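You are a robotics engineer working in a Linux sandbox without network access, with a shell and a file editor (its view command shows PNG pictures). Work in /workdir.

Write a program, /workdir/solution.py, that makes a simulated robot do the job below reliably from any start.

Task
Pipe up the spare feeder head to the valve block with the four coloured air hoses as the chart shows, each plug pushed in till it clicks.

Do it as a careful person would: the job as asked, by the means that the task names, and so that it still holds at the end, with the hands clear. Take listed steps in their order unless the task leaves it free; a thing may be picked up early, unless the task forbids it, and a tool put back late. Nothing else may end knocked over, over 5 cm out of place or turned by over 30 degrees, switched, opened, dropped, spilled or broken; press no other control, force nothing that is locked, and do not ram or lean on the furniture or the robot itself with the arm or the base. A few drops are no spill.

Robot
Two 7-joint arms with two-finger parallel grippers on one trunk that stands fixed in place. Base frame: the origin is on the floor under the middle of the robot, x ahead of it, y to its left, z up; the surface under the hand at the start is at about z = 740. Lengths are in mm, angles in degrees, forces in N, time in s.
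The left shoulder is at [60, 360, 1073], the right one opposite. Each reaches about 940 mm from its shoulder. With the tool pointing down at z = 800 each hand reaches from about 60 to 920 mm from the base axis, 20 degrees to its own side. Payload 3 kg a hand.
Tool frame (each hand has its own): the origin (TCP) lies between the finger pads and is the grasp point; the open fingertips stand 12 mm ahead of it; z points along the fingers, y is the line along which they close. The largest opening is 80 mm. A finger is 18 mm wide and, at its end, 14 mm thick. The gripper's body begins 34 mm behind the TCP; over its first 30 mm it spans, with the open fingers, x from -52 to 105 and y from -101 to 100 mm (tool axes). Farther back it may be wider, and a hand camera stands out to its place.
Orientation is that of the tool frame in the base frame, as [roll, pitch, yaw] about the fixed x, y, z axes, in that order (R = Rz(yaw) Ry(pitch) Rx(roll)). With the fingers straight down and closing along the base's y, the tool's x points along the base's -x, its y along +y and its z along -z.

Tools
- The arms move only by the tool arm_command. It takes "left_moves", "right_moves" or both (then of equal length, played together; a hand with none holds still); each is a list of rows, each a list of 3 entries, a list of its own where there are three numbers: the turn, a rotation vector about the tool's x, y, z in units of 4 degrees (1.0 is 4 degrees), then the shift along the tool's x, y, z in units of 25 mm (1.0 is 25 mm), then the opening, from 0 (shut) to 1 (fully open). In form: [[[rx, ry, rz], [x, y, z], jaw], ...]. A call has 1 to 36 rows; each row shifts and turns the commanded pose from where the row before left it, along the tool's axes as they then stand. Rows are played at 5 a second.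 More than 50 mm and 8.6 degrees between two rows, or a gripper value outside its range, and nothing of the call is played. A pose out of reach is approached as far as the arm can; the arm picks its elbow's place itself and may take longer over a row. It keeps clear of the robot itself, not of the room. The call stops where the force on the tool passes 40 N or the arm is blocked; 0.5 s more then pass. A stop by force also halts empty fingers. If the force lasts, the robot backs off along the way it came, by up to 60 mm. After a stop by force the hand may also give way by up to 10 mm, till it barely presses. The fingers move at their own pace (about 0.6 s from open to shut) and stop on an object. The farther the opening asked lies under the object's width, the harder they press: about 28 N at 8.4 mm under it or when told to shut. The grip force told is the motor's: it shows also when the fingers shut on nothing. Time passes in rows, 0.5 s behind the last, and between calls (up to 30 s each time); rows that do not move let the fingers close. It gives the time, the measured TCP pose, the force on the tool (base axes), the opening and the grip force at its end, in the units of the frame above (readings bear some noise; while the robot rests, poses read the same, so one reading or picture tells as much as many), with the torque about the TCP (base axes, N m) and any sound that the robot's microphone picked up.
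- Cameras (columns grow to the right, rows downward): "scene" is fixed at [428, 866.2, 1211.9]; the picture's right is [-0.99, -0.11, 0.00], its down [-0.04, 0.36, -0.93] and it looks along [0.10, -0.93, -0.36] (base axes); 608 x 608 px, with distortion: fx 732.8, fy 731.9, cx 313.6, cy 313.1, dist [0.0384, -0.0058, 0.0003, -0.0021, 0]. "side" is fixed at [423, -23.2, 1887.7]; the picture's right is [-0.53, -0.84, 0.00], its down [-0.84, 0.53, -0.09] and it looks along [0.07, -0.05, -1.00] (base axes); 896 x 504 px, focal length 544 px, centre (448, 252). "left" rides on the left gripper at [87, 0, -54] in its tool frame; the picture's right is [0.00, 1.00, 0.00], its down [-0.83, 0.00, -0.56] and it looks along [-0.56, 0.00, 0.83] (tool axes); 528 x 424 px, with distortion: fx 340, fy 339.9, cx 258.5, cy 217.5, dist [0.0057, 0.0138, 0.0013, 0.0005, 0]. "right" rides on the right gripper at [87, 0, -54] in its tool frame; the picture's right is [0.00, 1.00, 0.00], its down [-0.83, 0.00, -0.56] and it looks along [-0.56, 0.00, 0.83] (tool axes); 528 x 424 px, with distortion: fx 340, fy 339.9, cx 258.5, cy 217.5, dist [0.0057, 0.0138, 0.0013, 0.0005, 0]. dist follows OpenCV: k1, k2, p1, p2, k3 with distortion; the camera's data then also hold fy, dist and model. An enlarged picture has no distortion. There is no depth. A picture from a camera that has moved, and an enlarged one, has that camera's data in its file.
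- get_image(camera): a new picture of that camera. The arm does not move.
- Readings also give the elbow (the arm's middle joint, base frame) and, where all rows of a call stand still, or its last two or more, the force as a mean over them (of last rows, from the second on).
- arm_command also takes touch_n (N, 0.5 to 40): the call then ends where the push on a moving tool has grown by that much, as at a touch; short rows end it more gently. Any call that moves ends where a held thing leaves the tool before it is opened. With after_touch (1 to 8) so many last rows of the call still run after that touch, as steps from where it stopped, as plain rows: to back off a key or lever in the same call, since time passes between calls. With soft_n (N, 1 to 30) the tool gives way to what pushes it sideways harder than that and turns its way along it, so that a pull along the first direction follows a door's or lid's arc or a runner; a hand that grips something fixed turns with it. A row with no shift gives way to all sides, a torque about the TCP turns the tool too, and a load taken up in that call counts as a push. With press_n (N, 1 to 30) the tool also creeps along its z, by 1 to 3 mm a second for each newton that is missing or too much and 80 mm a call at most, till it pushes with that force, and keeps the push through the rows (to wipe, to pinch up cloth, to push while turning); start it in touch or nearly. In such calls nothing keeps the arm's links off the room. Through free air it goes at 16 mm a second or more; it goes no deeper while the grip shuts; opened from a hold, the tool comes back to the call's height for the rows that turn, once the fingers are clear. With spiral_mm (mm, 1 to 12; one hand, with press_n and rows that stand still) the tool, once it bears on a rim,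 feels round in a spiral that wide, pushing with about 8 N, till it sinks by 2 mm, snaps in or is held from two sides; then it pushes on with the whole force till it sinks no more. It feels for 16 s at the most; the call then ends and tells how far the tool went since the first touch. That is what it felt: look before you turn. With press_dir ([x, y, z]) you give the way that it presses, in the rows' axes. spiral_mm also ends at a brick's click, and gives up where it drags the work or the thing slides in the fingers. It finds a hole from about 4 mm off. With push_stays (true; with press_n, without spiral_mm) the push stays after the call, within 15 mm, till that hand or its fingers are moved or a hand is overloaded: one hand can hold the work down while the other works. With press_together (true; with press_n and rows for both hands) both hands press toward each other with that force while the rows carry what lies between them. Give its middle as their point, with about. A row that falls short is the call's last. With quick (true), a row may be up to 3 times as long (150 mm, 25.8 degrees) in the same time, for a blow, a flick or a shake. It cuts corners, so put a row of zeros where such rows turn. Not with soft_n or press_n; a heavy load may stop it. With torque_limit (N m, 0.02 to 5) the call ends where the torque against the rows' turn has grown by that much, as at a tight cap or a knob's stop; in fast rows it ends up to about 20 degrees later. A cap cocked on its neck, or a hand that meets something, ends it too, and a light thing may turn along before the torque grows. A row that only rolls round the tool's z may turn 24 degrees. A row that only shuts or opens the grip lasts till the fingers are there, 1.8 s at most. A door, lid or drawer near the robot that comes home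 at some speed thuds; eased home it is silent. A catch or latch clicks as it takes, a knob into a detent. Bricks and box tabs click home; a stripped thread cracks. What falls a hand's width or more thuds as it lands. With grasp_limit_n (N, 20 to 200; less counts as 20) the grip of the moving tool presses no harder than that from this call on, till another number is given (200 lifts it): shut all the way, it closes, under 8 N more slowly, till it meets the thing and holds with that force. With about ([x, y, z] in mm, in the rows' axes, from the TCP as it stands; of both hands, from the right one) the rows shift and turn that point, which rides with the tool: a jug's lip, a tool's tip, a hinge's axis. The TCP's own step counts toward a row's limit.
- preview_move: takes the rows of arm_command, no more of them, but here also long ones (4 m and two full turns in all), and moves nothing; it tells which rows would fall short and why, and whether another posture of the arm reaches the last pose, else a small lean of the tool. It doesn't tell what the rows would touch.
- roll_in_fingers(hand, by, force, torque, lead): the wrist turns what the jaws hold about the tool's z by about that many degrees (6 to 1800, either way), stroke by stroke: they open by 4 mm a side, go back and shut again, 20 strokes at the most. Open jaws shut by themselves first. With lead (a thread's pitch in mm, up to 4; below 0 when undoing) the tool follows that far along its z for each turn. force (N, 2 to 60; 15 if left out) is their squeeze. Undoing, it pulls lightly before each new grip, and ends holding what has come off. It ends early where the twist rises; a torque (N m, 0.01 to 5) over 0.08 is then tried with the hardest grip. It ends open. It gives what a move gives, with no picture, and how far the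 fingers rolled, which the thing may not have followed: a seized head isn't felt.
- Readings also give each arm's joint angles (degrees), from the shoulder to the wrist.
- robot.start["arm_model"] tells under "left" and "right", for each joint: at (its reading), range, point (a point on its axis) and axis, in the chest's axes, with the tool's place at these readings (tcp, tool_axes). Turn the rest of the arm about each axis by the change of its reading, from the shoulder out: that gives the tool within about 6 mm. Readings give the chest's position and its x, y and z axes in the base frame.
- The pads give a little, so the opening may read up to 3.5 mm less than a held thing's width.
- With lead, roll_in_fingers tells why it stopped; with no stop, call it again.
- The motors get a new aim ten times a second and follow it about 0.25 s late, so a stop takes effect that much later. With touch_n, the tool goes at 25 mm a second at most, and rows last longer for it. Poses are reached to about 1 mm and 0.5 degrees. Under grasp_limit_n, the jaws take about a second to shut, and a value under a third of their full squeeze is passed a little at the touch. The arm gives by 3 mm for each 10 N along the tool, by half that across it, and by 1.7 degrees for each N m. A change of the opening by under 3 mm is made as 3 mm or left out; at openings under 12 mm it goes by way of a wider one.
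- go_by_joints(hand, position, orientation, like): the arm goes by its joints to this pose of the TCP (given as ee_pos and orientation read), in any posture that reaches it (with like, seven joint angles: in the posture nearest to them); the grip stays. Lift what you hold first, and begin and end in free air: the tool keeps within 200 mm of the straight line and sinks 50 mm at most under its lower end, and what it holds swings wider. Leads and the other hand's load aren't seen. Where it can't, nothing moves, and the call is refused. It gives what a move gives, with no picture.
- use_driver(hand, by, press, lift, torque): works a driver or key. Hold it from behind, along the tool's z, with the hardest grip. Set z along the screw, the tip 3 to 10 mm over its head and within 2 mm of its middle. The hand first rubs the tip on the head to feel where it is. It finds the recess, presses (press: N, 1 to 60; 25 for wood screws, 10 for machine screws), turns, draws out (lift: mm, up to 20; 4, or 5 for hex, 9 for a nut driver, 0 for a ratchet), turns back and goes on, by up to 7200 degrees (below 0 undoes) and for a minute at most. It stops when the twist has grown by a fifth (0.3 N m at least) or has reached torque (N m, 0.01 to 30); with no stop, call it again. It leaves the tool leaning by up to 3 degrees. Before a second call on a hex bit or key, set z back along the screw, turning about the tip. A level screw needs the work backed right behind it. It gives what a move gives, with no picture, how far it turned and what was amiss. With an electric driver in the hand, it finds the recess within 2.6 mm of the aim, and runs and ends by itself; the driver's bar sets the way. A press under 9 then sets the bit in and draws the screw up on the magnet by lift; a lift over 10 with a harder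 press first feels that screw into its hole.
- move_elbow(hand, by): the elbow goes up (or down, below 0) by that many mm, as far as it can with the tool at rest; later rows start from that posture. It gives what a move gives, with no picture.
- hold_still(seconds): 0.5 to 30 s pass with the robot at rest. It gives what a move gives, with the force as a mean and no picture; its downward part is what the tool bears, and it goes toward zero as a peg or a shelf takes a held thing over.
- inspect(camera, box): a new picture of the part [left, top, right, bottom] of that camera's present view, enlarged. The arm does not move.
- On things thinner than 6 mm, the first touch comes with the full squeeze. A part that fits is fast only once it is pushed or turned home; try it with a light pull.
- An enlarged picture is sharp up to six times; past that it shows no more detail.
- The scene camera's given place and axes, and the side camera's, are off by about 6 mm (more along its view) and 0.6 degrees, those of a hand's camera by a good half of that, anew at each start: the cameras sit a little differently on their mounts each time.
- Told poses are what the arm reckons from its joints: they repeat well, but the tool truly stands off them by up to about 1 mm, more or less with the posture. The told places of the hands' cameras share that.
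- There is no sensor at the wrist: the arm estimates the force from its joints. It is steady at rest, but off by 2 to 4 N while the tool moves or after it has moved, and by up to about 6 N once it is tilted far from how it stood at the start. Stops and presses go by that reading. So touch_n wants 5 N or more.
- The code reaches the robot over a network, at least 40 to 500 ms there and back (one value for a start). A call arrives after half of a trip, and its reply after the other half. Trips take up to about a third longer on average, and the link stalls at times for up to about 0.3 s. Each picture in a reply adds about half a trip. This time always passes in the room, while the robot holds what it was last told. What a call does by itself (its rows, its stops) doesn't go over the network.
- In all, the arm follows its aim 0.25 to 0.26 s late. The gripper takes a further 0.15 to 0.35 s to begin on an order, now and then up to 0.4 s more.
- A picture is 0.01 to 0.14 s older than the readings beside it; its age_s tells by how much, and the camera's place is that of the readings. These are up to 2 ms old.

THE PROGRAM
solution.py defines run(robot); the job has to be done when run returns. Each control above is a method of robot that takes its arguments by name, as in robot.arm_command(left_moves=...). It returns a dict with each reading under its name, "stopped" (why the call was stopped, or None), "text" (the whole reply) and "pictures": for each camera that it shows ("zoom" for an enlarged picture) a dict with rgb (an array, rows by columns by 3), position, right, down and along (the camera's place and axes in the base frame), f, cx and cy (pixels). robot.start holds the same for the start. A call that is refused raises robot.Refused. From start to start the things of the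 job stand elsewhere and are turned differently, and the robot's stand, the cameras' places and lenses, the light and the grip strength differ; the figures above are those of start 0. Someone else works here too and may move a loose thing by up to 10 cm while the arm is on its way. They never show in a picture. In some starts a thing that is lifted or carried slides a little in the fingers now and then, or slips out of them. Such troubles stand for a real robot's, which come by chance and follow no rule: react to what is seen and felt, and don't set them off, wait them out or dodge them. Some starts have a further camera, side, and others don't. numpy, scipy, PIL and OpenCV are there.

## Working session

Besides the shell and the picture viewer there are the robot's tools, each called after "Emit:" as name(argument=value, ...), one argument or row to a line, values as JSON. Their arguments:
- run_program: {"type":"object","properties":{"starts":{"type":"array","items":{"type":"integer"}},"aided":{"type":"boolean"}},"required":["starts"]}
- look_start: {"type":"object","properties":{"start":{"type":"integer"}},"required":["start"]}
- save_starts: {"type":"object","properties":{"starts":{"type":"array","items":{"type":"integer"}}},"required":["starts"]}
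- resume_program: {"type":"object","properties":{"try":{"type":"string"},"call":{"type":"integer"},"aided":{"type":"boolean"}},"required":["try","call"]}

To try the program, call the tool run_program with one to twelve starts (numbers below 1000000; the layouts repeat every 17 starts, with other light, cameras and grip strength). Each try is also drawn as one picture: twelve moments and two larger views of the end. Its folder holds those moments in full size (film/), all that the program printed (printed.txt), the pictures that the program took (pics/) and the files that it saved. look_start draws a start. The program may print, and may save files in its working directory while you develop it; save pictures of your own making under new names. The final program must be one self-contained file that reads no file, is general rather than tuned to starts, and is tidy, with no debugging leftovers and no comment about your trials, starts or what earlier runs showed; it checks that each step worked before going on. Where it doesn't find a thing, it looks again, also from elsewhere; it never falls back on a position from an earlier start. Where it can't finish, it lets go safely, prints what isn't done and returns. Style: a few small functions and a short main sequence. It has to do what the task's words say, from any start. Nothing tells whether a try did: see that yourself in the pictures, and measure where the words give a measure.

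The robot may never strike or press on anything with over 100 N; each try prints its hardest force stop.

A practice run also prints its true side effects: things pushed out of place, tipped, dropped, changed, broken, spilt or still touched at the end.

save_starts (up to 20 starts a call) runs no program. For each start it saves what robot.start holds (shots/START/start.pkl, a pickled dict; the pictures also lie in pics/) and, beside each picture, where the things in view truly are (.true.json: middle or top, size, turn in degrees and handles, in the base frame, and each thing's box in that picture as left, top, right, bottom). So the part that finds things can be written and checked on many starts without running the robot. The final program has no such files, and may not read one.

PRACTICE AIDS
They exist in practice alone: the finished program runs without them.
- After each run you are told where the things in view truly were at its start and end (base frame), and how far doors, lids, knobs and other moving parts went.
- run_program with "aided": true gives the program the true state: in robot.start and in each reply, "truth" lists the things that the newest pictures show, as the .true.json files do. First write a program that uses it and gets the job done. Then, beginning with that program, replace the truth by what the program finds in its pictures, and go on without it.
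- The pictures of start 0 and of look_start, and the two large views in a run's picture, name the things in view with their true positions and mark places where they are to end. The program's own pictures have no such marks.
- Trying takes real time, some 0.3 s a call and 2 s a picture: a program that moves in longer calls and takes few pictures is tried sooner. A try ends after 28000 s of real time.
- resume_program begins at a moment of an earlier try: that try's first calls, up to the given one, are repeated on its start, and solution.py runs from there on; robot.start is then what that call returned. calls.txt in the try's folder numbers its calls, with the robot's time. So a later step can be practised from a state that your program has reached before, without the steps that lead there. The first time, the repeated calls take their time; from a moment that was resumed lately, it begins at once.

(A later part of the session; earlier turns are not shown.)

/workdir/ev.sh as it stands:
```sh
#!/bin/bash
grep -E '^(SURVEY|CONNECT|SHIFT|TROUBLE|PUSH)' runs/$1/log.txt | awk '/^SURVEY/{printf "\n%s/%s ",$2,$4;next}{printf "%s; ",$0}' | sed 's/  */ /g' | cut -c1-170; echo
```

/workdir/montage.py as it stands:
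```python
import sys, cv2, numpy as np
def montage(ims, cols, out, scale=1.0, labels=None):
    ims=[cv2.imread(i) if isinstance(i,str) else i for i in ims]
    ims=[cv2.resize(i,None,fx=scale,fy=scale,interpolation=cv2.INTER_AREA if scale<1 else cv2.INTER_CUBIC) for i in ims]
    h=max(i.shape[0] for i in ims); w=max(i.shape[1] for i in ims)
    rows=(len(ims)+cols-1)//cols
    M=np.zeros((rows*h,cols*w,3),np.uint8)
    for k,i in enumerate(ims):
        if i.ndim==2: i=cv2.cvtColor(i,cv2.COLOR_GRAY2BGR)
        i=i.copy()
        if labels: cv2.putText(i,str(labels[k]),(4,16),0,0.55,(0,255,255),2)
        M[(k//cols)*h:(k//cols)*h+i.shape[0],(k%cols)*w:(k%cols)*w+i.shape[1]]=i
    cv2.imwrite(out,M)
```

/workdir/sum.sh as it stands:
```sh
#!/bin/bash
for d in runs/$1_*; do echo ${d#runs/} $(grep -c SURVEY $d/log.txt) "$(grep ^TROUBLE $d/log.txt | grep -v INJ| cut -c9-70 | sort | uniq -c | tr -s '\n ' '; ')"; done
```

```bash
cd /workdir && cat src/e_find.py src/f_chart.py src/g_plugs.py src/h_survey.py
```

```text
# ---------------------------------------------------------------- finding the blocks

def find_blocks(arms):
    """Look over the bench until both blocks have been seen: the valve block and the blue-grey feeder head."""
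    found = {}
    for x, y, yaw in ((450, 190, -10), (400, 230, 15), (400, 190, -35), (520, 190, -10)):
        for arm in arms:
            arm.go(Pose([x, arm.side * y, 1010], arm.side * yaw, 12), rest=1)
            for block, blueness in socket_rows(arm.look()):
                found.setdefault(blueness > 0.115, block)
        if len(found) == 2:
            return found[False], found[True]
    raise Trouble("the valve block and the feeder head were not both found")


def bench_frame(blocks):
    """A frame midway between the blocks' faces, at the bench's top."""
    middle = (blocks[0].middle + blocks[1].middle) / 2
    return Block([middle[0], middle[1], BENCH_Z], (blocks[0].yaw + blocks[1].yaw) / 2)


def rest_pose(arm, bench):
    return Pose(bench.at(-200, arm.side * 480, 1110), bench.yaw, -10)


def measure_blocks(arms, blocks):
    """Look at the sockets from several sides; fit the blocks' places and the cameras' mounts to these views."""
    bench, sightings = bench_frame(blocks), []
    for arm in arms:
        arm.rise(rest_pose(arm, bench))
    for number, arm in enumerate(arms):
        near, far = sorted(blocks, key=lambda block: -arm.side * bench.local(block.middle)[1])
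        for block, swing, lean, back, z in ((near, 35, 5, 70, 930), (near, -35, 25, 110, 885), (near, 0, 20, 60, 885),
                                            (far, 0, 20, 90, 885), (bench, 0, -10, 50, 1000)):
            yaw = block.yaw + arm.side * swing
            pose = Pose(block.middle - back * heading(yaw) - 30 * abs(swing) / 35 * block.inward, yaw, lean).at_height(z)
            view = arm.look_from(pose)
            for which, index in itertools.product(range(2), range(4)):
                pixel = view and ring_pixel(view, blocks[which], index)
                if pixel is not None:
                    sightings.append((number, view, which, index, pixel))
        arm.rise(rest_pose(arm, bench))
    return fit_blocks(arms, blocks, sightings)


def fit_blocks(arms, blocks, sightings):
    def unpack(x):
        return [Block(x[i:i + 3], x[i + 3]) for i in (0, 4)], x[8:].reshape(2, 6)

    def misses(x):
        fitted, mounts = unpack(x)
        out = [mounts / [4, 4, 4, 0.4, 0.4, 0.4] * 0.5, (x[[2, 6]] - SOCKET_Z) * 0.5]
        for number, view, which, index, pixel in sightings:
            view.mounted(mounts[number])
            out.append(np.cross(fitted[which].socket(index) - view.origin, view.rays(pixel)[0]) / 2)
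        return np.concatenate([np.ravel(part) for part in out])

    seen = [(number, which) for number, _, which, _, _ in sightings]
    if any(sum(pair[axis] == value for pair in seen) < 8 for axis in (0, 1) for value in (0, 1)):
        raise Trouble("too few sockets were seen")
    start = np.r_[blocks[0].middle, blocks[0].yaw, blocks[1].middle, blocks[1].yaw, np.zeros(12)]
    fit = least_squares(misses, start, loss="soft_l1", f_scale=0.5)
    fitted, mounts = unpack(fit.x)
    for arm, mount in zip(arms, mounts):
        arm.mount = mount
    return fitted


# ---------------------------------------------------------------- the chart

def chart_dots(view):
    """The colours of the chart's row of eight dots, from the left, or None."""
    spots = []
    for colour in HUES:
        depth = ndimage.distance_transform_edt(view.colour_mask(colour))
        labels, count = ndimage.label(depth > 2.9)
        spots += [(colour, np.array(spot)) for spot in ndimage.center_of_mass(depth, labels, range(1, count + 1))]
    for (_, a), (_, b) in itertools.combinations(spots, 2):
        along = unit(b - a)
        row = [(-spot[1], colour) for colour, spot in spots if abs((spot - a) @ [along[1], -along[0]]) < 3]
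        colours = [colour for _, colour in sorted(row)]
        if abs(along[1]) > 0.8 and sorted(colours[:4]) == sorted(colours[4:]) == sorted(HUES):
            return colours
    return None


def read_chart(arms, bench):
    """For each colour, the numbers of its sockets on the valve block and on the feeder head."""
    for (leftward, lean), arm in itertools.product(((0, 42), (90, 35), (-110, 35)), arms):
        view = arm.look_from(Pose(bench.at(-170, leftward, 1030), bench.yaw, lean))
        colours = view and chart_dots(view)
        arm.rise(rest_pose(arm, bench))
        if colours:
            return {colour: (colours[:4].index(colour), colours[4:].index(colour)) for colour in HUES}
    raise Trouble("the chart could not be read")

# ---------------------------------------------------------------- plugs and hoses

class Plug:
    """A plug, by the middle of its coloured sleeve and the way that its pin points."""

    def __init__(self, colour, middle, yaw, pitch=0.0):
        self.colour, self.middle, self.yaw, self.pitch = colour, np.array(middle, float), float(yaw), float(pitch)
        self.axis, self.side = heading(yaw, pitch), heading(yaw + 90)
        self.top = np.cross(self.axis, self.side)

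    def varied(self, along=0.0, aside=0.0, up=0.0, yaw=0.0, pitch=0.0):
        middle = self.middle + along * self.axis + aside * self.side + up * self.top
        return Plug(self.colour, middle, self.yaw + yaw, self.pitch + pitch)

    def local(self, points):
        return (points - self.middle) @ np.array([self.axis, self.side, self.top]).T

    def grip(self):
        """The hand's pose for holding the plug."""
        return Pose(self.varied(-GRIP_BACK, up=GRIP_UP).middle, self.yaw, GRIP_LEAN + self.pitch)

    def rim(self, along, radius):
        """Points on the upper part of a circle round the plug's axis."""
        arc = np.array([heading(angle)[:2] for angle in range(-48, 49, 8)]) @ np.array([self.top, self.side])
        return self.middle + along * self.axis + radius * arc

    def edges(self):
        """Points on the edges of the sleeve's colour as seen from behind and above: front rim, ferrule, sides."""
        line = self.middle + np.multiply.outer(np.linspace(-0.8, 0.8, 6), SLEEVE_HALF * self.axis)
        return np.r_[self.rim(SLEEVE_HALF, SLEEVE_RADIUS), self.rim(-SLEEVE_HALF, FERRULE_RADIUS),
                     line + SLEEVE_RADIUS * self.side, line - SLEEVE_RADIUS * self.side]


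def edge_distance(view, colour):
    """For each pixel, how far it lies outside the patches of a colour; below zero inside."""
    mask = cv2.medianBlur(view.colour_mask(colour).astype(np.uint8), 5)
    outside, inside = (cv2.distanceTransform(part, cv2.DIST_L2, cv2.DIST_MASK_PRECISE) for part in (1 - mask, mask))
    return ndimage.gaussian_filter(np.minimum(outside, 200) - inside, 1.5, output=float)


def fit_plug(guess, views, spread):
    """The plug near a guess that best suits some close views, and its misfit in mm."""
    distances = [edge_distance(view, guess.colour) for view in views]

    def misses(by):
        plug = guess.varied(*by)
        return np.concatenate([ndimage.map_coordinates(distance, view.project(plug.edges()).T[::-1], order=1, mode="nearest")
                               / view.scale(plug.middle) for view, distance in zip(views, distances)] + [by / spread / 2])

    fit = min((least_squares(misses, [along, 0, 0, 0, 0], loss="soft_l1", f_scale=0.3) for along in (0, 7, -7)),
              key=lambda fit: fit.cost)
    return guess.varied(*fit.x), np.percentile(np.abs(fit.fun[:-5]), 80)


def fit_held_plug(guess, view):
    """The plug between the fingers, from the rims at both ends of its sleeve; None if it does not show there."""
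    tint = view.tint(guess.colour)

    def contrast(along, radius, towards_colour, lifts):
        coloured, grey = (view.sample(tint, guess.rim(along, radius + step) + lifts[:, None, None] * guess.top)
                          for step in (towards_colour, -towards_colour))
        return coloured - grey

    lifts, rises = np.arange(-8, 6, 0.1), np.arange(-2.6, 5, 0.1)
    rear = contrast(-SLEEVE_HALF, FERRULE_RADIUS, 0.4, lifts).mean(1)
    lift = lifts[rear.argmax()] + 0.3
    front = contrast(SLEEVE_HALF, SLEEVE_RADIUS, -0.3, lift + rises)
    rise = rises[np.mean(np.sign(front) * np.sqrt(abs(front)), axis=1).argmax()]
    LOG('   held', np.array([lift, np.degrees(rise / 24.2)]), round(rear.max(), 2))
    return guess.varied(up=lift + rise / 2, pitch=np.degrees(rise / (2 * SLEEVE_HALF))) if rear.max() > 0.08 else None


def gap_at_socket(home, view):
    """How far a plug stands proud of its socket, from where its ferrule meets its sleeve; None if none is in it."""
    gaps_tried, steps = np.arange(-3, PIN_LENGTH, 0.2), np.arange(-7, 16, 0.25)
    joint = home.varied(-SLEEVE_HALF, up=FERRULE_RADIUS).middle
    coloured = view.sample(view.colour_mask(home.colour), joint + (steps - gaps_tried[:, None])[..., None] * home.axis)
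    match = coloured[:, steps > 0].mean(1) - coloured[:, steps < 0].mean(1)
    LOG('   socket', home.colour, round(gaps_tried[match.argmax()], 1), round(match.max(), 2))
    return gaps_tried[match.argmax()] if match.max() > 0.6 else None

# ---------------------------------------------------------------- the state of the bench

def longest_line(points, at_edge):
    """The longest line through scattered points, 1 mm a step.

    It leaps gaps, by choice straight ahead or where the hose leaves the bench's edge and comes back.
    """
    ways = points[:, None] - points
    lengths = np.linalg.norm(ways, axis=2)
    near = ways * (lengths < 16)[..., None]
    grain = np.einsum("ija,ijb->iab", near, near)
    swerve = 1 - np.einsum("ija,iab,ijb->ij", ways, grain, ways) / (lengths ** 2 * np.einsum("iaa->i", grain)[:, None] + 1e-6)
    tree = csgraph.minimum_spanning_tree(lengths * np.where(np.outer(at_edge, at_edge), 0.1, 1 + 3 * (swerve + swerve.T)))
    tree = lengths * (tree.toarray() > 0)
    first = csgraph.dijkstra(tree, False, 0).argmax()
    reach, before = csgraph.dijkstra(tree, False, first, return_predecessors=True)
    chain = [reach.argmax()]
    while chain[-1] != first:
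        chain.append(before[chain[-1]])
    line = points[chain]
    for blur in (4.0, 0.5):
        run = np.r_[0, np.cumsum(np.linalg.norm(np.diff(line, axis=0), axis=1))]
        line = np.array([np.interp(np.arange(0, run[-1]), run, values) for values in line.T]).T
        line = ndimage.gaussian_filter1d(line, blur, axis=0, mode="nearest")
    return line


class Map:
    """Where each colour shows on the bench before and beside the blocks, in cells of 1 mm."""

    def __init__(self, views, bench):
        inward, leftward = np.mgrid[-BENCH_DEPTH:BESIDE_BLOCKS, -BENCH_HALF:BENCH_HALF]
        self.bench, self.places, self.seen, self.masks = bench, bench.at(inward, leftward, BENCH_Z + 5), {}, {}
        for colour in HUES:
            left, right = self.seen[colour] = [view.sample(view.colour_mask(colour), self.places) > 0.5 for view in views]
            mask = np.where(leftward > 0, left, right) & ((inward < 0) | (abs(leftward) > BLOCKS_HALF))
            labels, _ = ndimage.label(mask)
            self.masks[colour] = mask & (np.bincount(labels.ravel())[labels] > 25)

    def cells(self, *colours):
        return np.concatenate([np.zeros((0, 3))] + [self.places[self.masks[colour]] for colour in colours])

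    def line(self, colour):
        """The middle line of a hose from end to end, anticlockwise; None if too little of it shows."""
        rows, cols = np.nonzero(self.masks[colour])
        if len(rows) < 400:
            return None
        squares = np.unique(np.c_[rows, cols] // 5, axis=0, return_inverse=True)[1].ravel()
        cells = self.cells(colour)
        near = cdist(cells[np.unique(squares, return_index=True)[1]], cells) < 7
        points = np.unique(near @ cells / near.sum(1)[:, None], axis=0)
        line = longest_line(points, self.bench.local(points)[:, 0] < 8 - BENCH_DEPTH)
        return line if np.cross(line - line[0], np.gradient(line, axis=0))[:, 2].sum() > 0 else line[::-1]

    def plug(self, colour, line):
        """The plug that lies in plain view at the start of a hose's line, or None."""
        depth = ndimage.distance_transform_edt(self.seen[colour][int(self.bench.local(line[0])[1] < 0)])
        labels, _ = ndimage.label(depth > 4)
        for label in np.unique(labels[depth > 5.9]):
            core = self.places[labels == label]
            middle, (_, spread, axes) = core.mean(0), np.linalg.svd(core - core.mean(0), full_matrices=False)
            way = axes[0] * np.sign(axes[0] @ (middle - line[:50][-1]))
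            if 70 < len(core) < 400 and spread[0] > 1.3 * spread[1] and np.linalg.norm(middle - line[0]) < 20:
                return Plug(colour, [middle[0], middle[1], BENCH_Z + SLEEVE_RADIUS], yaw_of(way))
        return None


class End:
    """One end of a hose. home is its plug as it sits when clicked in; plug and line are as last surveyed."""

    def __init__(self, colour, block, index, bench):
        self.colour, self.block = colour, block
        self.home = Plug(colour, block.socket(index) - SLEEVE_HALF * block.inward, block.yaw)
        self.leftward = bench.local(self.home.middle)[1]
        self.side = int(np.sign(self.leftward))
        self.mate = self.plug = self.line = None
        self.offered = self.in_socket = self.done = self.dangles = False
        self.tries = self.misses = 0

    def check_socket(self, view):
        gap = gap_at_socket(self.home, view) if self.offered else None
        self.in_socket, self.done = gap is not None, gap is not None and gap < 1.4
        self.plug = self.home.varied(-gap) if self.in_socket else None

    def trace(self, bench_map):
        """Find this end on the bench: the end away from a mate in its socket, else the one on its own side."""
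        self.line = bench_map.line(self.colour)
        if self.line is None or self.in_socket:
            return
        if self.mate.in_socket:
            flip = np.linalg.norm(self.line[[0, -1]] - self.mate.home.middle, axis=1).argmax()
        else:
            flip = self.side < 0
        self.line = self.line[::-1] if flip else self.line
        self.plug = bench_map.plug(self.colour, self.line)
        self.dangles = not self.plug and bench_map.bench.local(self.line[0])[0] < 12 - BENCH_DEPTH


class Site:
    """The arms, the blocks and the eight hose ends."""

    def __init__(self, arms, blocks, chart):
        self.arms, self.blocks, self.bench, self.map, self.ends = arms, blocks, bench_frame(blocks), None, []
        for colour, indices in chart.items():
            first, second = (End(colour, block, index, self.bench) for block, index in zip(blocks, indices))
            first.mate, second.mate = second, first
            self.ends += [first, second]

    def survey(self):
        """Look down with both hands: which plugs are home, and where do the others lie?"""
        for arm in sorted(self.arms, key=lambda arm: arm.side * self.bench.local(arm.pose.place)[1]):
            arm.gap = WIDE_OPEN
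            arm.rise(Pose(self.bench.at(-110, arm.side * 220, 1110), self.bench.yaw, -25))
        views = [arm.look() for arm in self.arms]
        for arm, view in zip(self.arms, views):
            ends = [end for end in self.ends if end.side == arm.side]
            close = arm.look_closely(view, ends[0].block.middle - 20 * self.bench.inward, 200)
            for end in ends:
                end.check_socket(close)
        self.map = Map(views, self.bench)
        for end in self.ends:
            end.trace(self.map)

    def arm_for(self, *poses):
        """The arm that best suits these poses and reaches them all, with the other one out of its way; or None."""
        best, second = sorted(self.arms, key=lambda arm: (arm.balked, -min(map(arm.ease, poses))))
        for arm, other in ((best, second), (second, best)):
            rest = rest_pose(other, self.bench)
            if np.linalg.norm(other.aim.place - rest.place) > 10:
                other.rise(rest)
            if arm.reaches(*poses):
                return arm
        return None
```

```bash
cd /workdir && cat src/i_plan.py src/j_moves.py src/k_main.py; cat wrap.py mk.py
```

```text
# ---------------------------------------------------------------- room for the hand

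def corners(xs, ys, zs):
    return np.array(list(itertools.product(xs, ys, zs)), float)


HAND_HULL = np.r_[corners((-10, 10), (-28, 28), (12,)), corners((-10, 10), (-40, 40), (-20,)),
                  corners((-30, 0, 30), np.linspace(-102, 102, 15), (-34, -110)),
                  corners((-52,), (-16, 16), (-43, -110)), corners((91, 106), (-15, 15), (-44, -60))]


def gaps(points, others):
    """For each point, the level distance to the nearest of the others."""
    return cdist(np.atleast_2d(points)[:, :2], others[:, :2]).min(1, initial=1000.0)


def hand_fits(site, pose):
    """Whether the hand can come down to a pose clear of the blocks, the chart and the plugs in their sockets."""
    hull = pose.place + HAND_HULL @ pose.axes.T
    inward, leftward = site.bench.local(hull).T
    plugs = [end.home.varied(-back).middle for end in site.ends if end.in_socket for back in (0, 15, 30)]
    return (np.all(inward < np.where(abs(leftward) < BLOCKS_HALF, -6, BESIDE_BLOCKS))
            and gaps(hull[hull[:, 2] < SOCKET_Z + 20], np.reshape(plugs, (-1, 3))).min() > 18)


def fingers_fit(site, colour, pose):
    """Whether the fingers would come down on the bare bench, with nothing but this hose between them."""
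    def under(cells):
        along, aside = np.abs((cells - pose.place) @ np.array([heading(pose.yaw), heading(pose.yaw + 90)]).T).T
        return aside[(along < 12) & (aside < AJAR / 2 + 16)]

    own = under(site.map.cells(colour))
    return len(own) > 60 and np.sum(own > 12) + len(under(site.map.cells(*set(HUES) - {colour}))) < 10


def covered(site, end, colours):
    """The places along an end's hose, in mm from its tip, where hoses of these colours lie over it."""
    return np.nonzero(gaps(end.line, site.map.cells(*colours)) < 0.9)[0]


def piped(site):
    return {end.colour for end in site.ends if end.in_socket and end.mate.in_socket}


def pinned(site, end):
    """Up to how far from its tip an end's half of the hose lies under piped hoses; 0 if it does not."""
    places = covered(site, end, piped(site) - {end.colour})
    return places[places < len(end.line) / 2].max(initial=0)


def under_span(site, end, points):
    """Whether points lie where an end's hose hangs once both its plugs are in."""
    inward, leftward = site.bench.local(points).T
    middle, half = (end.leftward + end.mate.leftward) / 2, abs(end.leftward - end.mate.leftward) / 2
    return np.hypot((leftward - middle) / (half + 30), inward / (0.88 * np.sqrt(HOSE_LENGTH ** 2 / 4 - half ** 2))) < 1


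def free_places(site, end, spans):
    """Places on the bench for a loose plug, clear of other things and of the spans of these ends, nearest first."""
    leftward = site.bench.local(end.line[12])[1]
    depths = range(-190 if end.mate.in_socket else -230, -100, 10)
    places = site.bench.at(*corners(depths, leftward + np.arange(-200, 201, 10), (0,)).T[:2], BENCH_Z)
    ways, others = places - end.line[12], site.map.cells(*set(HUES) - {end.colour})[::5]
    room = np.min([gaps(places - back * site.bench.inward, np.r_[others, end.line[-60:]]) for back in (-15, 10, 35, 60)], 0)
    trail = np.min([gaps(end.line[run] + ways * (1 - run / len(end.line)), others) for run in range(0, len(end.line), 15)], 0)
    cost = np.linalg.norm(ways, axis=1) + 20 * np.maximum(42 - room, 0) + 100 * (trail < 15)
    cost += 1000 * (np.linalg.norm(ways, axis=1) < 25)
    cost += 1000 * (np.linalg.norm(places - end.line[-1], axis=1) > 270)
    cost += 1000 * (end.side * site.bench.local(places)[:, 1] < end.side * site.bench.local(end.line[-12])[1] + 45)
    cost += 1000 * (abs(site.bench.local(places)[:, 1]) > BENCH_HALF - 90)
    for span in spans:
        cost += 1000 * under_span(site, span, places + 25 * site.bench.inward)
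    return places[np.argsort(cost)]


def in_the_way(site, end):
    """Loose ends of other hoses that lie over this hose, or where it is going to hang."""
    found = []
    for other in site.ends:
        if other.colour != end.colour and not other.in_socket and other.line is not None:
            crossings = end.line[covered(site, end, [other.colour])]
            if under_span(site, end, other.line[12]) or gaps(other.line[:len(other.line) // 2], crossings).min() < 5:
                found.append(other)
    return found

# ---------------------------------------------------------------- handling

def let_go(arm):
    """Open the fingers a little and lift the hand clear."""
    arm.set_gap(AJAR)
    arm.go(arm.aim.shifted(-40 * arm.aim.axes[:, 2]), step=12)
    arm.go(arm.aim.at_height(max(arm.aim.place[2], 910)))


def take(arm, pose, least, most, leeway=3.0):
    """Come down on a thing and grip it, higher up if it arches over the bench; it must read least to most wide."""
    arm.gap = AJAR
    arm.go(pose.shifted(22 * UP), step=25)
    arm.move(pose, step=2, touch_n=10)
    if arm.pose.place[2] > pose.place[2] + leeway:
        raise Trouble("the fingers came down on something")
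    arm.set_gap(0.0)
    while arm.opening < 1 and arm.aim.place[2] < BENCH_Z + 35:
        arm.set_gap(AJAR)
        arm.go(arm.aim.shifted(14 * UP))
        arm.set_gap(0.0)
    if not least < arm.opening < most:
        raise Trouble(f"the grip closed at {arm.opening:.1f} mm")


def viewpoints(plug):
    return Pose(plug.middle + 130 * UP, plug.yaw, 5), plug.grip().shifted(55 * UP)


def look_at_plug(arm, guess):
    """Measure a plug from two sides on the way down to it."""
    views = []
    for pose in viewpoints(guess):
        arm.go(pose, rest=2)
        views.append(arm.look_closely(arm.look(), guess.middle, 80))
    plug, misfit = fit_plug(guess, views, np.array([10, 10, 4, 20, 8]))
    LOG('   lying', guess.local(plug.middle), round(plug.yaw - guess.yaw), round(plug.pitch, 1), round(misfit, 2)); TRUTH(plug)
    if misfit > 0.8 or abs(plug.pitch) > 20 or np.linalg.norm(plug.middle - guess.middle) > 25:
        raise Trouble(f"the {plug.colour} plug does not lie as it seemed to")
    if plug.middle[2] < BENCH_Z + SLEEVE_RADIUS + 1.5 and abs(plug.pitch) < 4:
        return Plug(plug.colour, [*plug.middle[:2], BENCH_Z + SLEEVE_RADIUS], plug.yaw)
    return plug


def holds(site, end):
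    """Where a loose end can be held, best first: the hand's pose, and the plug as it lies or seems to."""
    beyond, found = pinned(site, end), []
    if end.plug and not beyond:
        found.append((end.plug.grip(), end.plug))
    plug = end.plug or Plug(end.colour, end.line[8], yaw_of(end.line[5] - end.line[40]))
    for run in range(max(beyond + 30, 48), len(end.line) - 50, 8):
        way = yaw_of(end.line[run - 8] - end.line[run + 8])
        pose = Pose(end.line[run], site.bench.yaw + wrap(2 * (way - site.bench.yaw)) / 2, 0)
        if fingers_fit(site, end.colour, pose):
            found.append((pose.at_height(BENCH_Z + 12.7), plug))
    return [hold for hold in found if hand_fits(site, hold[0])]


def drop_pose(site, end, grip, plug, place):
    """The hand's pose that lays a plug at a place and turns it towards the sockets; a dangling one is swung aboard."""
    if end.dangles:
        inward, leftward, turn = -140, site.bench.local(grip.place)[1] + 80 * end.side, -90 * end.side
    else:
        askew = wrap(plug.yaw - site.bench.yaw)
        turn = -askew / 2 if grip.lean else np.clip(np.clip(askew, -50, 50) - askew, -45, 45)
        inward, leftward = site.bench.local(place + Rotation.from_euler("z", turn, True).apply(grip.place - plug.middle))
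    return Pose(site.bench.at(max(inward, 15 - BENCH_DEPTH), leftward, grip.place[2] + 2), grip.yaw + turn, grip.lean)


def plan_shift(site, end, spans):
    """An arm, and its poses for taking hold of a loose end and for laying it down at a free place."""
    choices = holds(site, end)
    choices = choices[2 * end.misses % max(len(choices), 1):][:15:2]
    for (grip, plug), place in itertools.product(choices, free_places(site, end, spans)[:40:10]):
        drop = drop_pose(site, end, grip, plug, place)
        approach = viewpoints(plug) if grip.lean else [grip.at_height(900)]
        arm = hand_fits(site, drop) and site.arm_for(*approach, grip, drop, drop.at_height(900))
        if arm:
            return arm, grip, drop
    raise Trouble(f"there is no room to take hold of the {end.colour} hose")


def shift(site, end, spans):
    """Lay a loose end at a free place, holding it by its plug or else by the hose behind that."""
    arm, grip, drop = plan_shift(site, end, spans)
    LOG('SHIFT', end.colour, end.side, arm.hand, 'lean', round(grip.lean), site.bench.local(grip.place), round(grip.yaw - site.bench.yaw), '->', site.bench.local(drop.place), round(drop.yaw - site.bench.yaw))
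    if grip.lean:
        take(arm, look_at_plug(arm, end.plug).grip(), 11.5, 16.0, leeway=5.5)
    else:
        arm.go(grip.at_height(900))
        take(arm, grip, 1.0, 11.0)
    lift = (140 if end.dangles else 25) * UP
    arm.move(arm.aim.shifted(25 * UP), drop.shifted(lift), step=5, touch_n=10)
    arm.move(arm.aim.at_height(drop.place[2]), step=5, touch_n=10)
    let_go(arm)


def aim_held_plug(arm, home, tilt):
    """Look how the plug sits in the fingers; the hand's pose that puts it home, were it tilted by so much more."""
    guess = Plug(home.colour, arm.pose.place, arm.pose.yaw, arm.pose.lean - GRIP_LEAN).varied(GRIP_BACK, up=-GRIP_UP)
    plug = fit_held_plug(guess, arm.look_closely(arm.look(), guess.middle, 50))
    TRUTH(guess)
    if plug is None:
        raise Trouble(f"the {home.colour} plug has slid in the fingers")
    plug = plug.varied(-SLEEVE_HALF, pitch=tilt).varied(SLEEVE_HALF)
    along, _, up = plug.local(arm.pose.place)
    return Pose(home.varied(along, up=up).middle, home.yaw, arm.pose.lean - plug.pitch)


def click_in(arm, home, goal):
    """Feel the pin into its socket and push till it clicks; False if it has not found the socket."""
    def short():
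        return (goal.place - arm.pose.place) @ home.axis

    idle = arm.force
    arm.move(rest=5, press_n=30, spiral_mm=4, press_dir=(home.axis @ arm.aim.axes).tolist())
    LOG('   spiral', arm.clicked, home.local(arm.pose.place) - home.local(goal.place), (arm.force - idle) @ np.array([home.axis, home.side, home.top]).T)
    arm.aim, clicked, pushed_on = arm.pose, arm.clicked, arm.clicked
    for angle in range(0, 1800, 110):
        if pushed_on or short() > PIN_LENGTH - 5:
            break
        force = arm.force - idle
        push, wobble = -force @ home.axis, heading(angle)[:2] @ np.array([home.side, home.top])
        ease = (force + push * home.axis + 2 * wobble * (push > 25)) / 8
        arm.move(arm.aim.shifted(np.clip((33 - push) / 4, -1, 2.5) * home.axis + ease), rest=2)
        pushed_on, clicked = clicked, clicked or arm.clicked
        LOG('   push', arm.clicked, home.local(arm.pose.place) - home.local(goal.place), (arm.force - idle) @ np.array([home.axis, home.side, home.top]).T)
    arm.move(arm.pose, step=3)
    return clicked or short() <= PIN_LENGTH - 5


def route(site, end):
    """Poses from above a lying plug to above the front of its socket; the first plug of a hose goes well round."""
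    lift, over = end.plug.grip().at_height(CARRY_Z), end.home.varied(-PIN_LENGTH - 5).grip().at_height(CARRY_Z)
    inward, leftward = site.bench.local(lift.place)
    back = -100 if end.mate.in_socket else -145
    clear = Pose(site.bench.at(min(inward, back), leftward, CARRY_Z), lift.yaw, lift.lean)
    return [lift, clear, Pose(site.bench.at(back, end.leftward, CARRY_Z), over.yaw, over.lean), over]


def insert(arm, end, over):
    """Put the plug that is held above the front of its socket into it."""
    for tilt in (0, -7, 7):
        arm.go(over.at_height(LOOK_Z), step=8, rest=2)
        goal = aim_held_plug(arm, end.home, tilt)
        front = goal.shifted(-(PIN_LENGTH + 4) * end.home.axis)
        arm.go(front, step=8, rest=2)
        end.offered = True
        if click_in(arm, end.home, goal):
            return
        arm.go(front, step=8)
    raise Trouble(f"the {end.colour} plug did not go in")


def connect(site, end, arm):
    """Pick up a lying plug and click it into its socket; lay it down again if that fails."""
    LOG('CONNECT', end.colour, end.side, arm.hand, site.bench.local(end.plug.middle), round(end.plug.yaw - site.bench.yaw))
    end.plug = look_at_plug(arm, end.plug)
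    path = route(site, end)
    take(arm, end.plug.grip(), 11.5, 16.0)
    try:
        arm.go(*path, step=20)
        insert(arm, end, path[-1])
    except Trouble:
        if arm.opening > 3:
            passed = path[:np.argmin([np.linalg.norm(pose.place - arm.pose.place) for pose in path]) + 1]
            arm.go(*passed[::-1], end.plug.grip().shifted(6 * UP), step=15)
        raise
    let_go(arm)


def push_home(site, end):
    """Take hold of a plug that stands proud of its socket and push it on."""
    LOG('PUSH HOME', end.colour, end.side)
    grip = end.plug.grip()
    arm = site.arm_for(grip.at_height(900), grip)
    if arm is None:
        raise Trouble(f"the {end.colour} plug is out of reach")
    arm.go(grip.at_height(900))
    take(arm, grip, 11.5, 16.0)
    click_in(arm, end.home, end.home.grip())
    let_go(arm)

# ---------------------------------------------------------------- the job

def next_end(site):
    """The end to work on: that of a hose already begun, else of the nearest one with nothing in its way.

    Of its two ends, one that lies under piped hoses comes first, else the one that leads on the way to the sockets.
    """
    def order(end):
        inward, leftward = site.bench.local(end.line.mean(0))
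        outward = end.side * ((end.leftward + end.mate.leftward) / 2 - leftward)
        return (end.tries // 6, not end.in_socket, not end.mate.in_socket, bool(in_the_way(site, end)),
                round(np.hypot(inward, leftward)), not pinned(site, end), -outward)

    return min((end for end in site.ends if not end.done and end.line is not None), key=order, default=None)


def arm_to_connect(site, end):
    """The arm that can pick up an end's plug as it lies and bring it to its socket, or None."""
    if end.plug is None or (pinned(site, end) and end.misses < 3):
        return None
    grip, home = end.plug.grip(), end.home.grip()
    if hand_fits(site, grip) and fingers_fit(site, end.colour, grip):
        return site.arm_for(*viewpoints(end.plug), grip, *route(site, end), home, home.shifted(40 * UP))
    return None


def next_step(site, end, cleared):
    """The end to be handled next for getting this end's plug home, and the step that handles it."""
    spans = [other for other in site.ends if other.colour in piped(site)]
    for other in [] if end.in_socket else in_the_way(site, end):
        if cleared[other, end.colour] < 2:
            cleared[other, end.colour] += 1
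            return other, lambda: shift(site, other, spans + [end])
    end.tries += 1
    if end.in_socket:
        return end, lambda: push_home(site, end)
    arm = end.misses % 3 < 2 and arm_to_connect(site, end)
    return end, lambda: connect(site, end, arm) if arm else shift(site, end, spans)


def recover(arms):
    """Let go of whatever is held low over the bench and lift the hands clear."""
    for arm in arms:
        if arm.pose.place[2] < 880:
            with contextlib.suppress(Trouble):
                let_go(arm)


def pipe_up(site):
    """Survey the bench and take one step, again and again, until all plugs are seen to be home."""
    cleared = collections.Counter()
    for _ in range(ROUNDS):
        end = None
        try:
            site.survey(); SNAP(site)
            end = next_end(site)
            if end is None:
                return
            end, step = next_step(site, end, cleared)
            step()
            end.misses = 0
            for arm in site.arms:
                arm.balked = False
        except Trouble as trouble:
            LOG('TROUBLE', trouble)
            if end:
                end.misses += 1
            recover(site.arms)
    site.survey()


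def run(robot):
    arms = [Arm(robot, hand) for hand in HANDS]
    try:
        blocks = measure_blocks(arms, find_blocks(arms))
        site = Site(arms, blocks, read_chart(arms, bench_frame(blocks)))
        pipe_up(site)
    except Trouble as trouble:
        print("Not done:", trouble)
        return
    missing = [f"{end.colour} plug" for end in site.ends if not end.done]
    print("Not done: " + ", ".join(missing) if missing else "All eight plugs are clicked in.")

# ======== development wrapper
import pickle, time as _time
np.set_printoptions(precision=1,suppress=True,linewidth=200)
_LOG=open('log.txt','w',buffering=1)
def LOG(*a): print(*a,file=_LOG)
class _Spy:
    def __init__(s,r): s.r=r; s.start=r.start; s.Refused=r.Refused; s.n=0; s.last=r.start
    def __getattr__(s,name):
        f=getattr(s.r,name)
        def call(**k):
            s.n+=1
            try: r=f(**k)
            except s.r.Refused as e: LOG('#',s.n,name,'REFUSED',e); raise
            s.last=r
            h='left' if 'left_moves' in k or k.get('hand')=='left' else 'right'
            extra=[l for l in r['text'].splitlines() if not l.startswith(('time','left_','right_','chest','left joints','right joints','truth'))]
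            if name in('get_image','inspect'): LOG('#',s.n,name,k['camera'])
            elif name=='preview_move':
                if 'short' in r['text']: LOG('#',s.n,name,h,r['text'][:260].replace('\n',' '))
            else: LOG('#',s.n,r['time'],h[0],len(k.get(h+'_moves',[])),{a:b for a,b in k.items() if 'moves' not in a and a!='press_dir'} or '',r[h+'_ee_pos'],r[h+'_orientation'],'F',r[h+'_contact_force'],'o',r[h+'_opening'],'J',np.round(r[h+'_joint angles']).astype(int).tolist(),extra or '')
            return r
        return call
_run=run
def run(robot):
    global SPY
    SPY=_Spy(robot); _run(SPY)
def TRUTH(plug):
    T=[t for t in SPY.last.get('truth') or [] if t['name']==plug.colour+' hose plug']
    if T:
        t=min(T,key=lambda t:np.linalg.norm(t['centre']-plug.middle))
        LOG('      truth-est',plug.local(np.array(t['centre'])),'yaw',round(wrap(t['yaw']+90-plug.yaw)),'tilt',t['tilt'])
def SNAP(site,n=[0]):
    if not n[0]: pickle.dump(dict(blocks=[(b.middle,b.yaw) for b in site.blocks],mounts=[a.mount for a in site.arms],gains=[a.gains for a in site.arms]),open('cal.pkl','wb'))
    im=np.zeros(site.map.places.shape,np.uint8)
    for c,b in dict(red=(0,0,255),yellow=(0,255,255),green=(0,255,0),blue=(255,140,0)).items(): im[site.map.masks[c]]=b
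    im=im[::-1,::-1].copy()
    def px(p): i,l=site.bench.local(p); return int(round(BENCH_HALF-1-l)),int(round(BESIDE_BLOCKS-1-i))
    for b in site.blocks: cv2.line(im,px(b.at(4,100,790)),px(b.at(4,-100,790)),(130,130,130),6)
    for e in site.ends:
        if e.in_socket: cv2.circle(im,px(e.home.middle+30*e.home.axis),7,(255,255,255) if e.done else (255,0,255),-1)
        elif e.plug: cv2.arrowedLine(im,px(e.plug.middle),px(e.plug.middle+28*e.plug.axis),(255,255,255),2)
    cv2.imwrite(f'map{n[0]:02d}.png',im); LOG('SURVEY',n[0],'done',sum(e.done for e in site.ends)); n[0]+=1
import glob,sys
src=''.join(open(f).read() for f in sorted(glob.glob('/workdir/src/*.py')))
for a in sys.argv[1:]: src+='\n'+open(a).read()
open('/workdir/solution.py','w').write(src)
```

```bash
cd /workdir && ./ev.sh 024_start32; ./ev.sh 024_start49; ./sum.sh 024; ls runs/024_start32 | head -60
```

```text
0/0 SHIFT blue -1 right lean 0 [-62.1 248.8] 15 -> [-158.7 250.2] 15; 
1/0 CONNECT blue -1 right [-97.3 246.9] -4; 
2/1 CONNECT blue 1 right [-163. 157.9] 61; 
3/2 SHIFT yellow -1 left lean 20 [-208.2 -20.1] 1 -> [-217. -172.9] 0; 
4/2 CONNECT red 1 right [-86.2 -76.1] -24; TROUBLE the right hand did not arrive (stopped in row 7 (right hand): the force on the tool passed its limit at 56 N (the readi


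0/0 SHIFT blue -1 right lean 0 [-66.9 248. ] 17 -> [-163.3 248.4] 17; 
1/0 CONNECT blue -1 right [-95.6 249. ] -7; 
2/1 CONNECT blue 1 right [-166.3 158.9] 62; 
3/2 SHIFT yellow -1 left lean 20 [-208.4 -20.7] -2 -> [-217. -173.5] -1; 
4/2 CONNECT red 1 right [-86.5 -77.2] -26; TROUBLE the right hand did not arrive (stopped in row 4 (right hand): the force on the tool passed its limit at 51 N (the readi
5/2 CONNECT red -1 left [-166.6 -61.7] -48; 
6/3 SHIFT red 1 left lean 0 [-228.9 -28.9] -83 -> [-280. -146.] -85; 
7/3 SHIFT red 1 right lean 20 [-268.6 -58.3] 118 -> [-193.6 -20. ] 59; 
8/3 CONNECT red 1 right [-194.4 2.1] 79; TROUBLE the red plug does not lie as it seemed to; 
9/3 CONNECT red 1 right [-194.5 1.9] 81; TROUBLE the red plug does not lie as it seemed to; 
10/3 SHIFT red 1 right lean 0 [-225.3 -87.9] 63 -> [-238.1 -107.2] 36; 
11/3 SHIFT red 1 right lean 0 [-158.7 -43.9] 58 -> [-207.8 -35.7] 46; TROUBLE the fingers came down on something; 
12/3 SHIFT red 1 right lean 0 [-192.3 -87.2] 46 -> [-249.4 -65.9] 34; 
13/3 SHIFT green 1 right lean 0 [ -85.6 -267.4] -26 -> [-209.6 -268.3] -26; 
14/3 CONNECT green 1 right [ -98.2 -321.7] -25; 
15/3 PUSH HOME green 1; 
16/4 CONNECT green -1 left [-237.1 -189.5] -83; 
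17/5 SHIFT yellow 1 left lean 0 [-258.4 -31.4] 6 -> [-272.4 26.6] 6; 
18/5 CONNECT yellow 1 left [-218. 35.6] 13; 
19/6 SHIFT yellow -1 left lean 20 [-230.6 -118. ] -87 -> [-195.1 -96. ] -43; 
20/6 CONNECT yellow -1 left [-191.5 -97.4] -78; 
21/7 SHIFT red 1 right lean 0 [-197.2 -36. ] 34 -> [-260.6 103.3] 32; 
22/7 SHIFT red 1 right lean 0 [-191.9 -14.6] -25 -> [-266.8 125.7] -25; 
23/7 SHIFT red 1 left lean 0 [-197.1 21.1] 58 -> [-257.8 167.3] 80; 
24/7 TROUBLE there is no room to take hold of the red hose; 
25/7 TROUBLE there is no room to take hold of the red hose; 
26/7 TROUBLE there is no room to take hold of the red hose; 
27/7 TROUBLE there is no room to take hold of the red hose; 
28/7 TROUBLE there is no room to take hold of the red hose; 
29/7 TROUBLE there is no room to take hold of the red hose; 
30/7 TROUBLE there is no room to take hold of the red hose; 
31/7 TROUBLE there is no room to take hold of the red hose; 
32/7 TROUBLE there is no room to take hold of the red hose; 
33/7 TROUBLE there is no room to take hold of the red hose; 
34/7 TROUBLE there is no room to take hold of the red hose; 
35/7 TROUBLE there is no room to take hold of the red hose; 
36/7 TROUBLE there is no room to take hold of the red hose; 
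37/7 TROUBLE there is no room to take hold of the red hose; 
38/7 TROUBLE there is no room to take hold of the red hose; 
39/7 TROUBLE there is no room to take hold of the red hose; 

024_start27 11 
024_start30 12 
024_start32 5  29 the right hand did not arrive (stopped in row 2 (right hand): ; 1 the right hand did not arrive (stopped in row 7 (right hand): ;
024_start33 12 
024_start36 12 
024_start39 12 
024_start43 11 
024_start44 11 
024_start48 13 
024_start49 40  1 the fingers came down on something; 2 the red plug does not lie as it seemed to; 1 the right hand did not arrive (stopped in row 4 (right hand): ; 16 there is no room to take hold of the red hose;
024_start61 12 
024_start65 13 
cal.pkl
calls.txt
film
film.png
log.txt
map00.png
map01.png
map02.png
map03.png
map04.png
pics
printed.txt
solution.py
```

```bash
cd /workdir && cat maps.py; python3 maps.py 024_start32 1 1.0; grep -n "SURVEY 4" -A22 runs/024_start32/log.txt | cut -c1-330; echo; grep -n "SURVEY 4" -A28 runs/024_start49/log.txt | cut -c1-330
```

```text
import sys,glob,cv2
from montage import *
d=sys.argv[1]; cols=int(sys.argv[2]); sc=float(sys.argv[3]); ids=[]
for a in sys.argv[4:]:
    if '-' in a: lo,hi=a.split('-'); ids+=list(range(int(lo),int(hi)+1))
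    else: ids.append(int(a))
f=sorted(glob.glob(f'runs/{d}/map*.png'))
if ids: f=[x for x in f if int(x[-6:-4]) in ids]
ims=[cv2.copyMakeBorder(cv2.imread(x),1,1,1,1,cv2.BORDER_CONSTANT,value=(90,90,90)) for x in f]
montage(ims,cols,'v/m.png',sc,[x[-6:-4] for x in f])
151:SURVEY 4 done 2
152-# 146 204.0 l 9  [355.3, 455.7, 1110.1] [-179.9, -10.0, -166.9] F [0.4, -0.2, -1.3] o 79.8 J [-13, -38, -4, 147, -3, 82, -2] 
153-CONNECT red 1 right [-86.2 -76.1] -24
154-# 148 206.5 r 9  [593.6, -60.1, 876.1] [-179.9, 5.0, 169.3] F [1.1, -0.7, 0.9] o 80.1 J [48, 26, -18, 117, 8, 35, 36] 
155-# 149 get_image right
156-# 150 inspect right
157-# 151 208.2 r 5  [586.6, -58.8, 809.0] [-180.0, 20.0, 169.2] F [-0.4, -0.1, 0.7] o 80.1 J [59, 35, -27, 124, 0, 10, 49] 
158-# 152 get_image right
159-# 153 inspect right
160-   lying [ 0.9 -2.7  0.1] -3 0.3 0.09
161-# 154 210.1 r 2  [587.3, -61.0, 776.1] [180.0, 19.9, 166.1] F [0.2, 0.8, 1.4] o 24.8 J [58, 40, -26, 122, 2, 9, 52] 
162-# 155 212.8 r 11 {'touch_n': 10} [587.2, -60.6, 754.8] [-180.0, 20.0, 166.0] F [-0.2, 2.0, 3.2] o 24.8 J [57, 43, -25, 121, 3, 7, 52] 
163-# 156 214.2 r 2  [588.0, -59.6, 754.8] [179.9, 20.1, 166.1] F [1.1, 3.0, 2.5] o 14.0 J [57, 43, -25, 121, 3, 7, 52] 
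164-# 157 217.0 r 27  [583.1, -57.7, 813.1] [-179.8, 19.5, 166.4] F [8.5, 5.0, -6.4] o 14.0 J [61, 34, -28, 124, 1, 13, 52] ['stops so far: 1, the hardest at 56 N', 'stopped in row 7 (right hand): the force on the tool passed its limit at 56 N (the readings are from after the stop); the commanded pose is now the measured one']
165-# 158 218.7 r 6  [586.7, -61.1, 762.5] [179.9, 20.3, 165.8] F [-0.5, 0.7, 1.3] o 14.0 J [58, 42, -25, 122, 2, 7, 52] ['stops so far: 1, the hardest at 56 N']
166-TROUBLE the right hand did not arrive (stopped in row 7 (right hand): the force on the tool passed its limit at 56 N (the readings are from after the stop); the commanded pose is now the measured one)
167-# 159 220.1 r 2  [586.3, -61.8, 761.7] [179.9, 20.2, 165.8] F [-1.3, 0.4, 1.1] o 24.8 J [58, 42, -25, 122, 2, 7, 52] ['stops so far: 1, the hardest at 56 N']
168-# 160 221.5 r 4  [573.3, -58.7, 798.7] [-180.0, 20.2, 165.7] F [3.4, 0.2, -1.7] o 25.2 J [62, 36, -29, 126, 1, 10, 53] ['stops so far: 1, the hardest at 56 N']
169-# 161 223.9 r 3  [574.8, -58.4, 884.5] [-178.2, 19.3, 166.0] F [2.7, 0.9, -8.9] o 25.2 J [69, 25, -37, 126, -4, 22, 54] ['stops so far: 2, the hardest at 56 N', 'stopped in row 3 (right hand): the force on the tool passed its limit at 43 N (the readings are from after the stop); the commanded pose is now the measured one']
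170-# 162 224.8 r 10  [577.7, -67.8, 891.3] [-178.4, 15.6, 167.9] F [1.4, 1.7, -9.0] o 50.8 J [64, 23, -33, 125, 0, 25, 47] ['stops so far: 3, the hardest at 56 N', 'stopped in row 3 (right hand): the force on the tool passed its limit at 46 N (the readings are from after the stop); the commanded pose is now the measured one']
171-# 163 226.1 r 6  [577.9, -74.9, 900.0] [-175.4, 20.7, 168.3] F [5.3, 2.3, -17.1] o 74.9 J [71, 23, -40, 127, -9, 24, 55] ['stops so far: 4, the hardest at 56 N', 'stopped in row 4 (right hand): the force on the tool passed its limit at 53 N (the readings are from after the stop); the commanded pose is now the measured one']
172-# 164 227.0 r 10  [576.6, -80.8, 900.3] [-175.4, 17.0, 169.8] F [5.0, 5.0, -19.2] o 80.1 J [66, 21, -36, 126, -6, 27, 49] ['stops so far: 5, the hardest at 66 N', 'stopped in row 2 (right hand): the force on the tool passed its limit at 66 N (the readings are from after the stop); the commanded pose is now the measured one']
173-TROUBLE the right hand did not arrive (stopped in row 2 (right hand): the force on the tool passed its limit at 66 N (the readings are from after the stop); the commanded pose is now the measured one)

149:SURVEY 4 done 2
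150-# 144 246.7 l 9  [356.0, 456.5, 1109.9] [179.9, -10.2, -166.6] F [-0.3, 1.2, 1.1] o 79.9 J [-12, -38, -4, 146, -3, 82, -2] 
151-CONNECT red 1 right [-86.5 -77.2] -26
152-# 146 249.8 r 9  [593.3, -59.8, 877.2] [179.8, 4.9, 166.9] F [1.5, -0.3, 0.8] o 79.7 J [49, 26, -19, 117, 9, 35, 38] 
153-# 147 get_image right
154-# 148 inspect right
155-# 149 252.7 r 5  [587.0, -57.5, 809.8] [-180.0, 20.0, 167.0] F [-1.8, 0.4, 0.6] o 79.7 J [60, 35, -28, 124, 0, 12, 52] 
156-# 150 get_image right
157-# 151 inspect right
158-   lying [ 0.9 -1.7 -1.1] 0 0.7 0.09
159-# 152 255.6 r 2  [587.4, -59.5, 777.4] [179.9, 19.9, 166.4] F [0.5, 1.1, 1.5] o 25.4 J [58, 40, -26, 122, 1, 9, 52] 
160-# 153 258.6 r 11 {'touch_n': 10} [587.2, -59.9, 754.9] [-180.0, 19.9, 166.4] F [-0.8, 1.2, 0.6] o 25.4 J [57, 43, -24, 121, 2, 7, 52] 
161-# 154 260.2 r 2  [587.8, -59.0, 755.7] [179.9, 20.0, 166.4] F [1.6, 0.3, 2.0] o 14.0 J [57, 43, -24, 121, 2, 7, 52] 
162-# 155 266.2 r 27  [500.2, 147.7, 815.6] [-179.4, 19.4, -170.3] F [1.6, -4.3, 0.6] o 13.9 J [70, 40, -21, 109, -4, 19, 49] ['stops so far: 1, the hardest at 59 N', 'stopped in row 22 (right hand): the force on the tool passed its limit at 59 N (the readings are from after the stop); the commanded pose is now the measured one'
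163-# 156 268.7 r 32  [502.3, 152.5, 814.6] [-179.4, 19.7, -169.8] F [2.3, -6.9, -1.0] o 13.9 J [70, 41, -20, 108, -4, 19, 49] ['stops so far: 2, the hardest at 59 N', 'stopped in row 4 (right hand): the force on the tool passed its limit at 51 N (the readings are from after the stop); the commanded pose is now the measured one'
164-TROUBLE the right hand did not arrive (stopped in row 4 (right hand): the force on the tool passed its limit at 51 N (the readings are from after the stop); the commanded pose is now the measured one)
165-# 157 271.0 r 2  [504.4, 150.9, 814.3] [-179.5, 19.7, -169.7] F [-0.8, -3.5, 1.7] o 23.9 J [69, 41, -20, 108, -4, 19, 49] ['stops so far: 2, the hardest at 59 N']
166-# 158 272.6 r 4  [499.9, 143.2, 846.3] [-179.6, 20.0, -171.5] F [24.8, -8.5, -13.3] o 23.8 J [72, 36, -22, 111, -5, 21, 51] ['stops so far: 2, the hardest at 59 N']
167-# 159 274.7 r 6  [499.9, 143.2, 846.5] [-179.5, 20.1, -171.5] F [24.7, -8.6, -13.1] o 23.8 J [72, 36, -22, 111, -5, 21, 51] ['stops so far: 2, the hardest at 59 N']
168-# 160 276.0 r 7  [502.6, 140.9, 846.0] [-179.0, 20.1, -171.8] F [9.6, -3.7, 0.6] o 24.3 J [72, 36, -23, 111, -5, 22, 51] ['stops so far: 3, the hardest at 59 N', 'stopped in row 3 (right hand): the force on the tool passed its limit at 45 N (the readings are from after the stop); the commanded pose is now the measured one']
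169-# 161 279.6 r 14  [604.7, -201.0, 1110.7] [179.6, -25.2, -165.6] F [-0.6, 2.8, 0.1] o 79.9 J [33, 20, -21, 84, 7, 102, -3] ['stops so far: 3, the hardest at 59 N']
170-# 162 281.6 r 6  [604.7, -200.9, 1110.6] [179.6, -25.2, -165.7] F [-0.6, 2.9, 0.0] o 79.9 J [33, 20, -21, 84, 6, 102, -3] ['stops so far: 3, the hardest at 59 N']
171-# 163 283.7 r 6  [603.1, -205.1, 1109.6] [-179.9, -24.9, -166.9] F [1.7, 2.4, 1.8] o 79.9 J [33, 20, -21, 85, 6, 101, -2] ['stops so far: 3, the hardest at 59 N']
172-# 164 286.4 l 9  [502.6, 223.6, 1109.2] [-180.0, -25.1, -166.7] F [-0.4, -0.1, 0.9] o 79.9 J [0, -2, 13, 113, 11, 92, 24] ['stops so far: 3, the hardest at 59 N']
173-# 165 get_image left
174-# 166 get_image right
175-# 167 inspect left
176-   socket blue -0.8 1.0
177-# 168 inspect right
```

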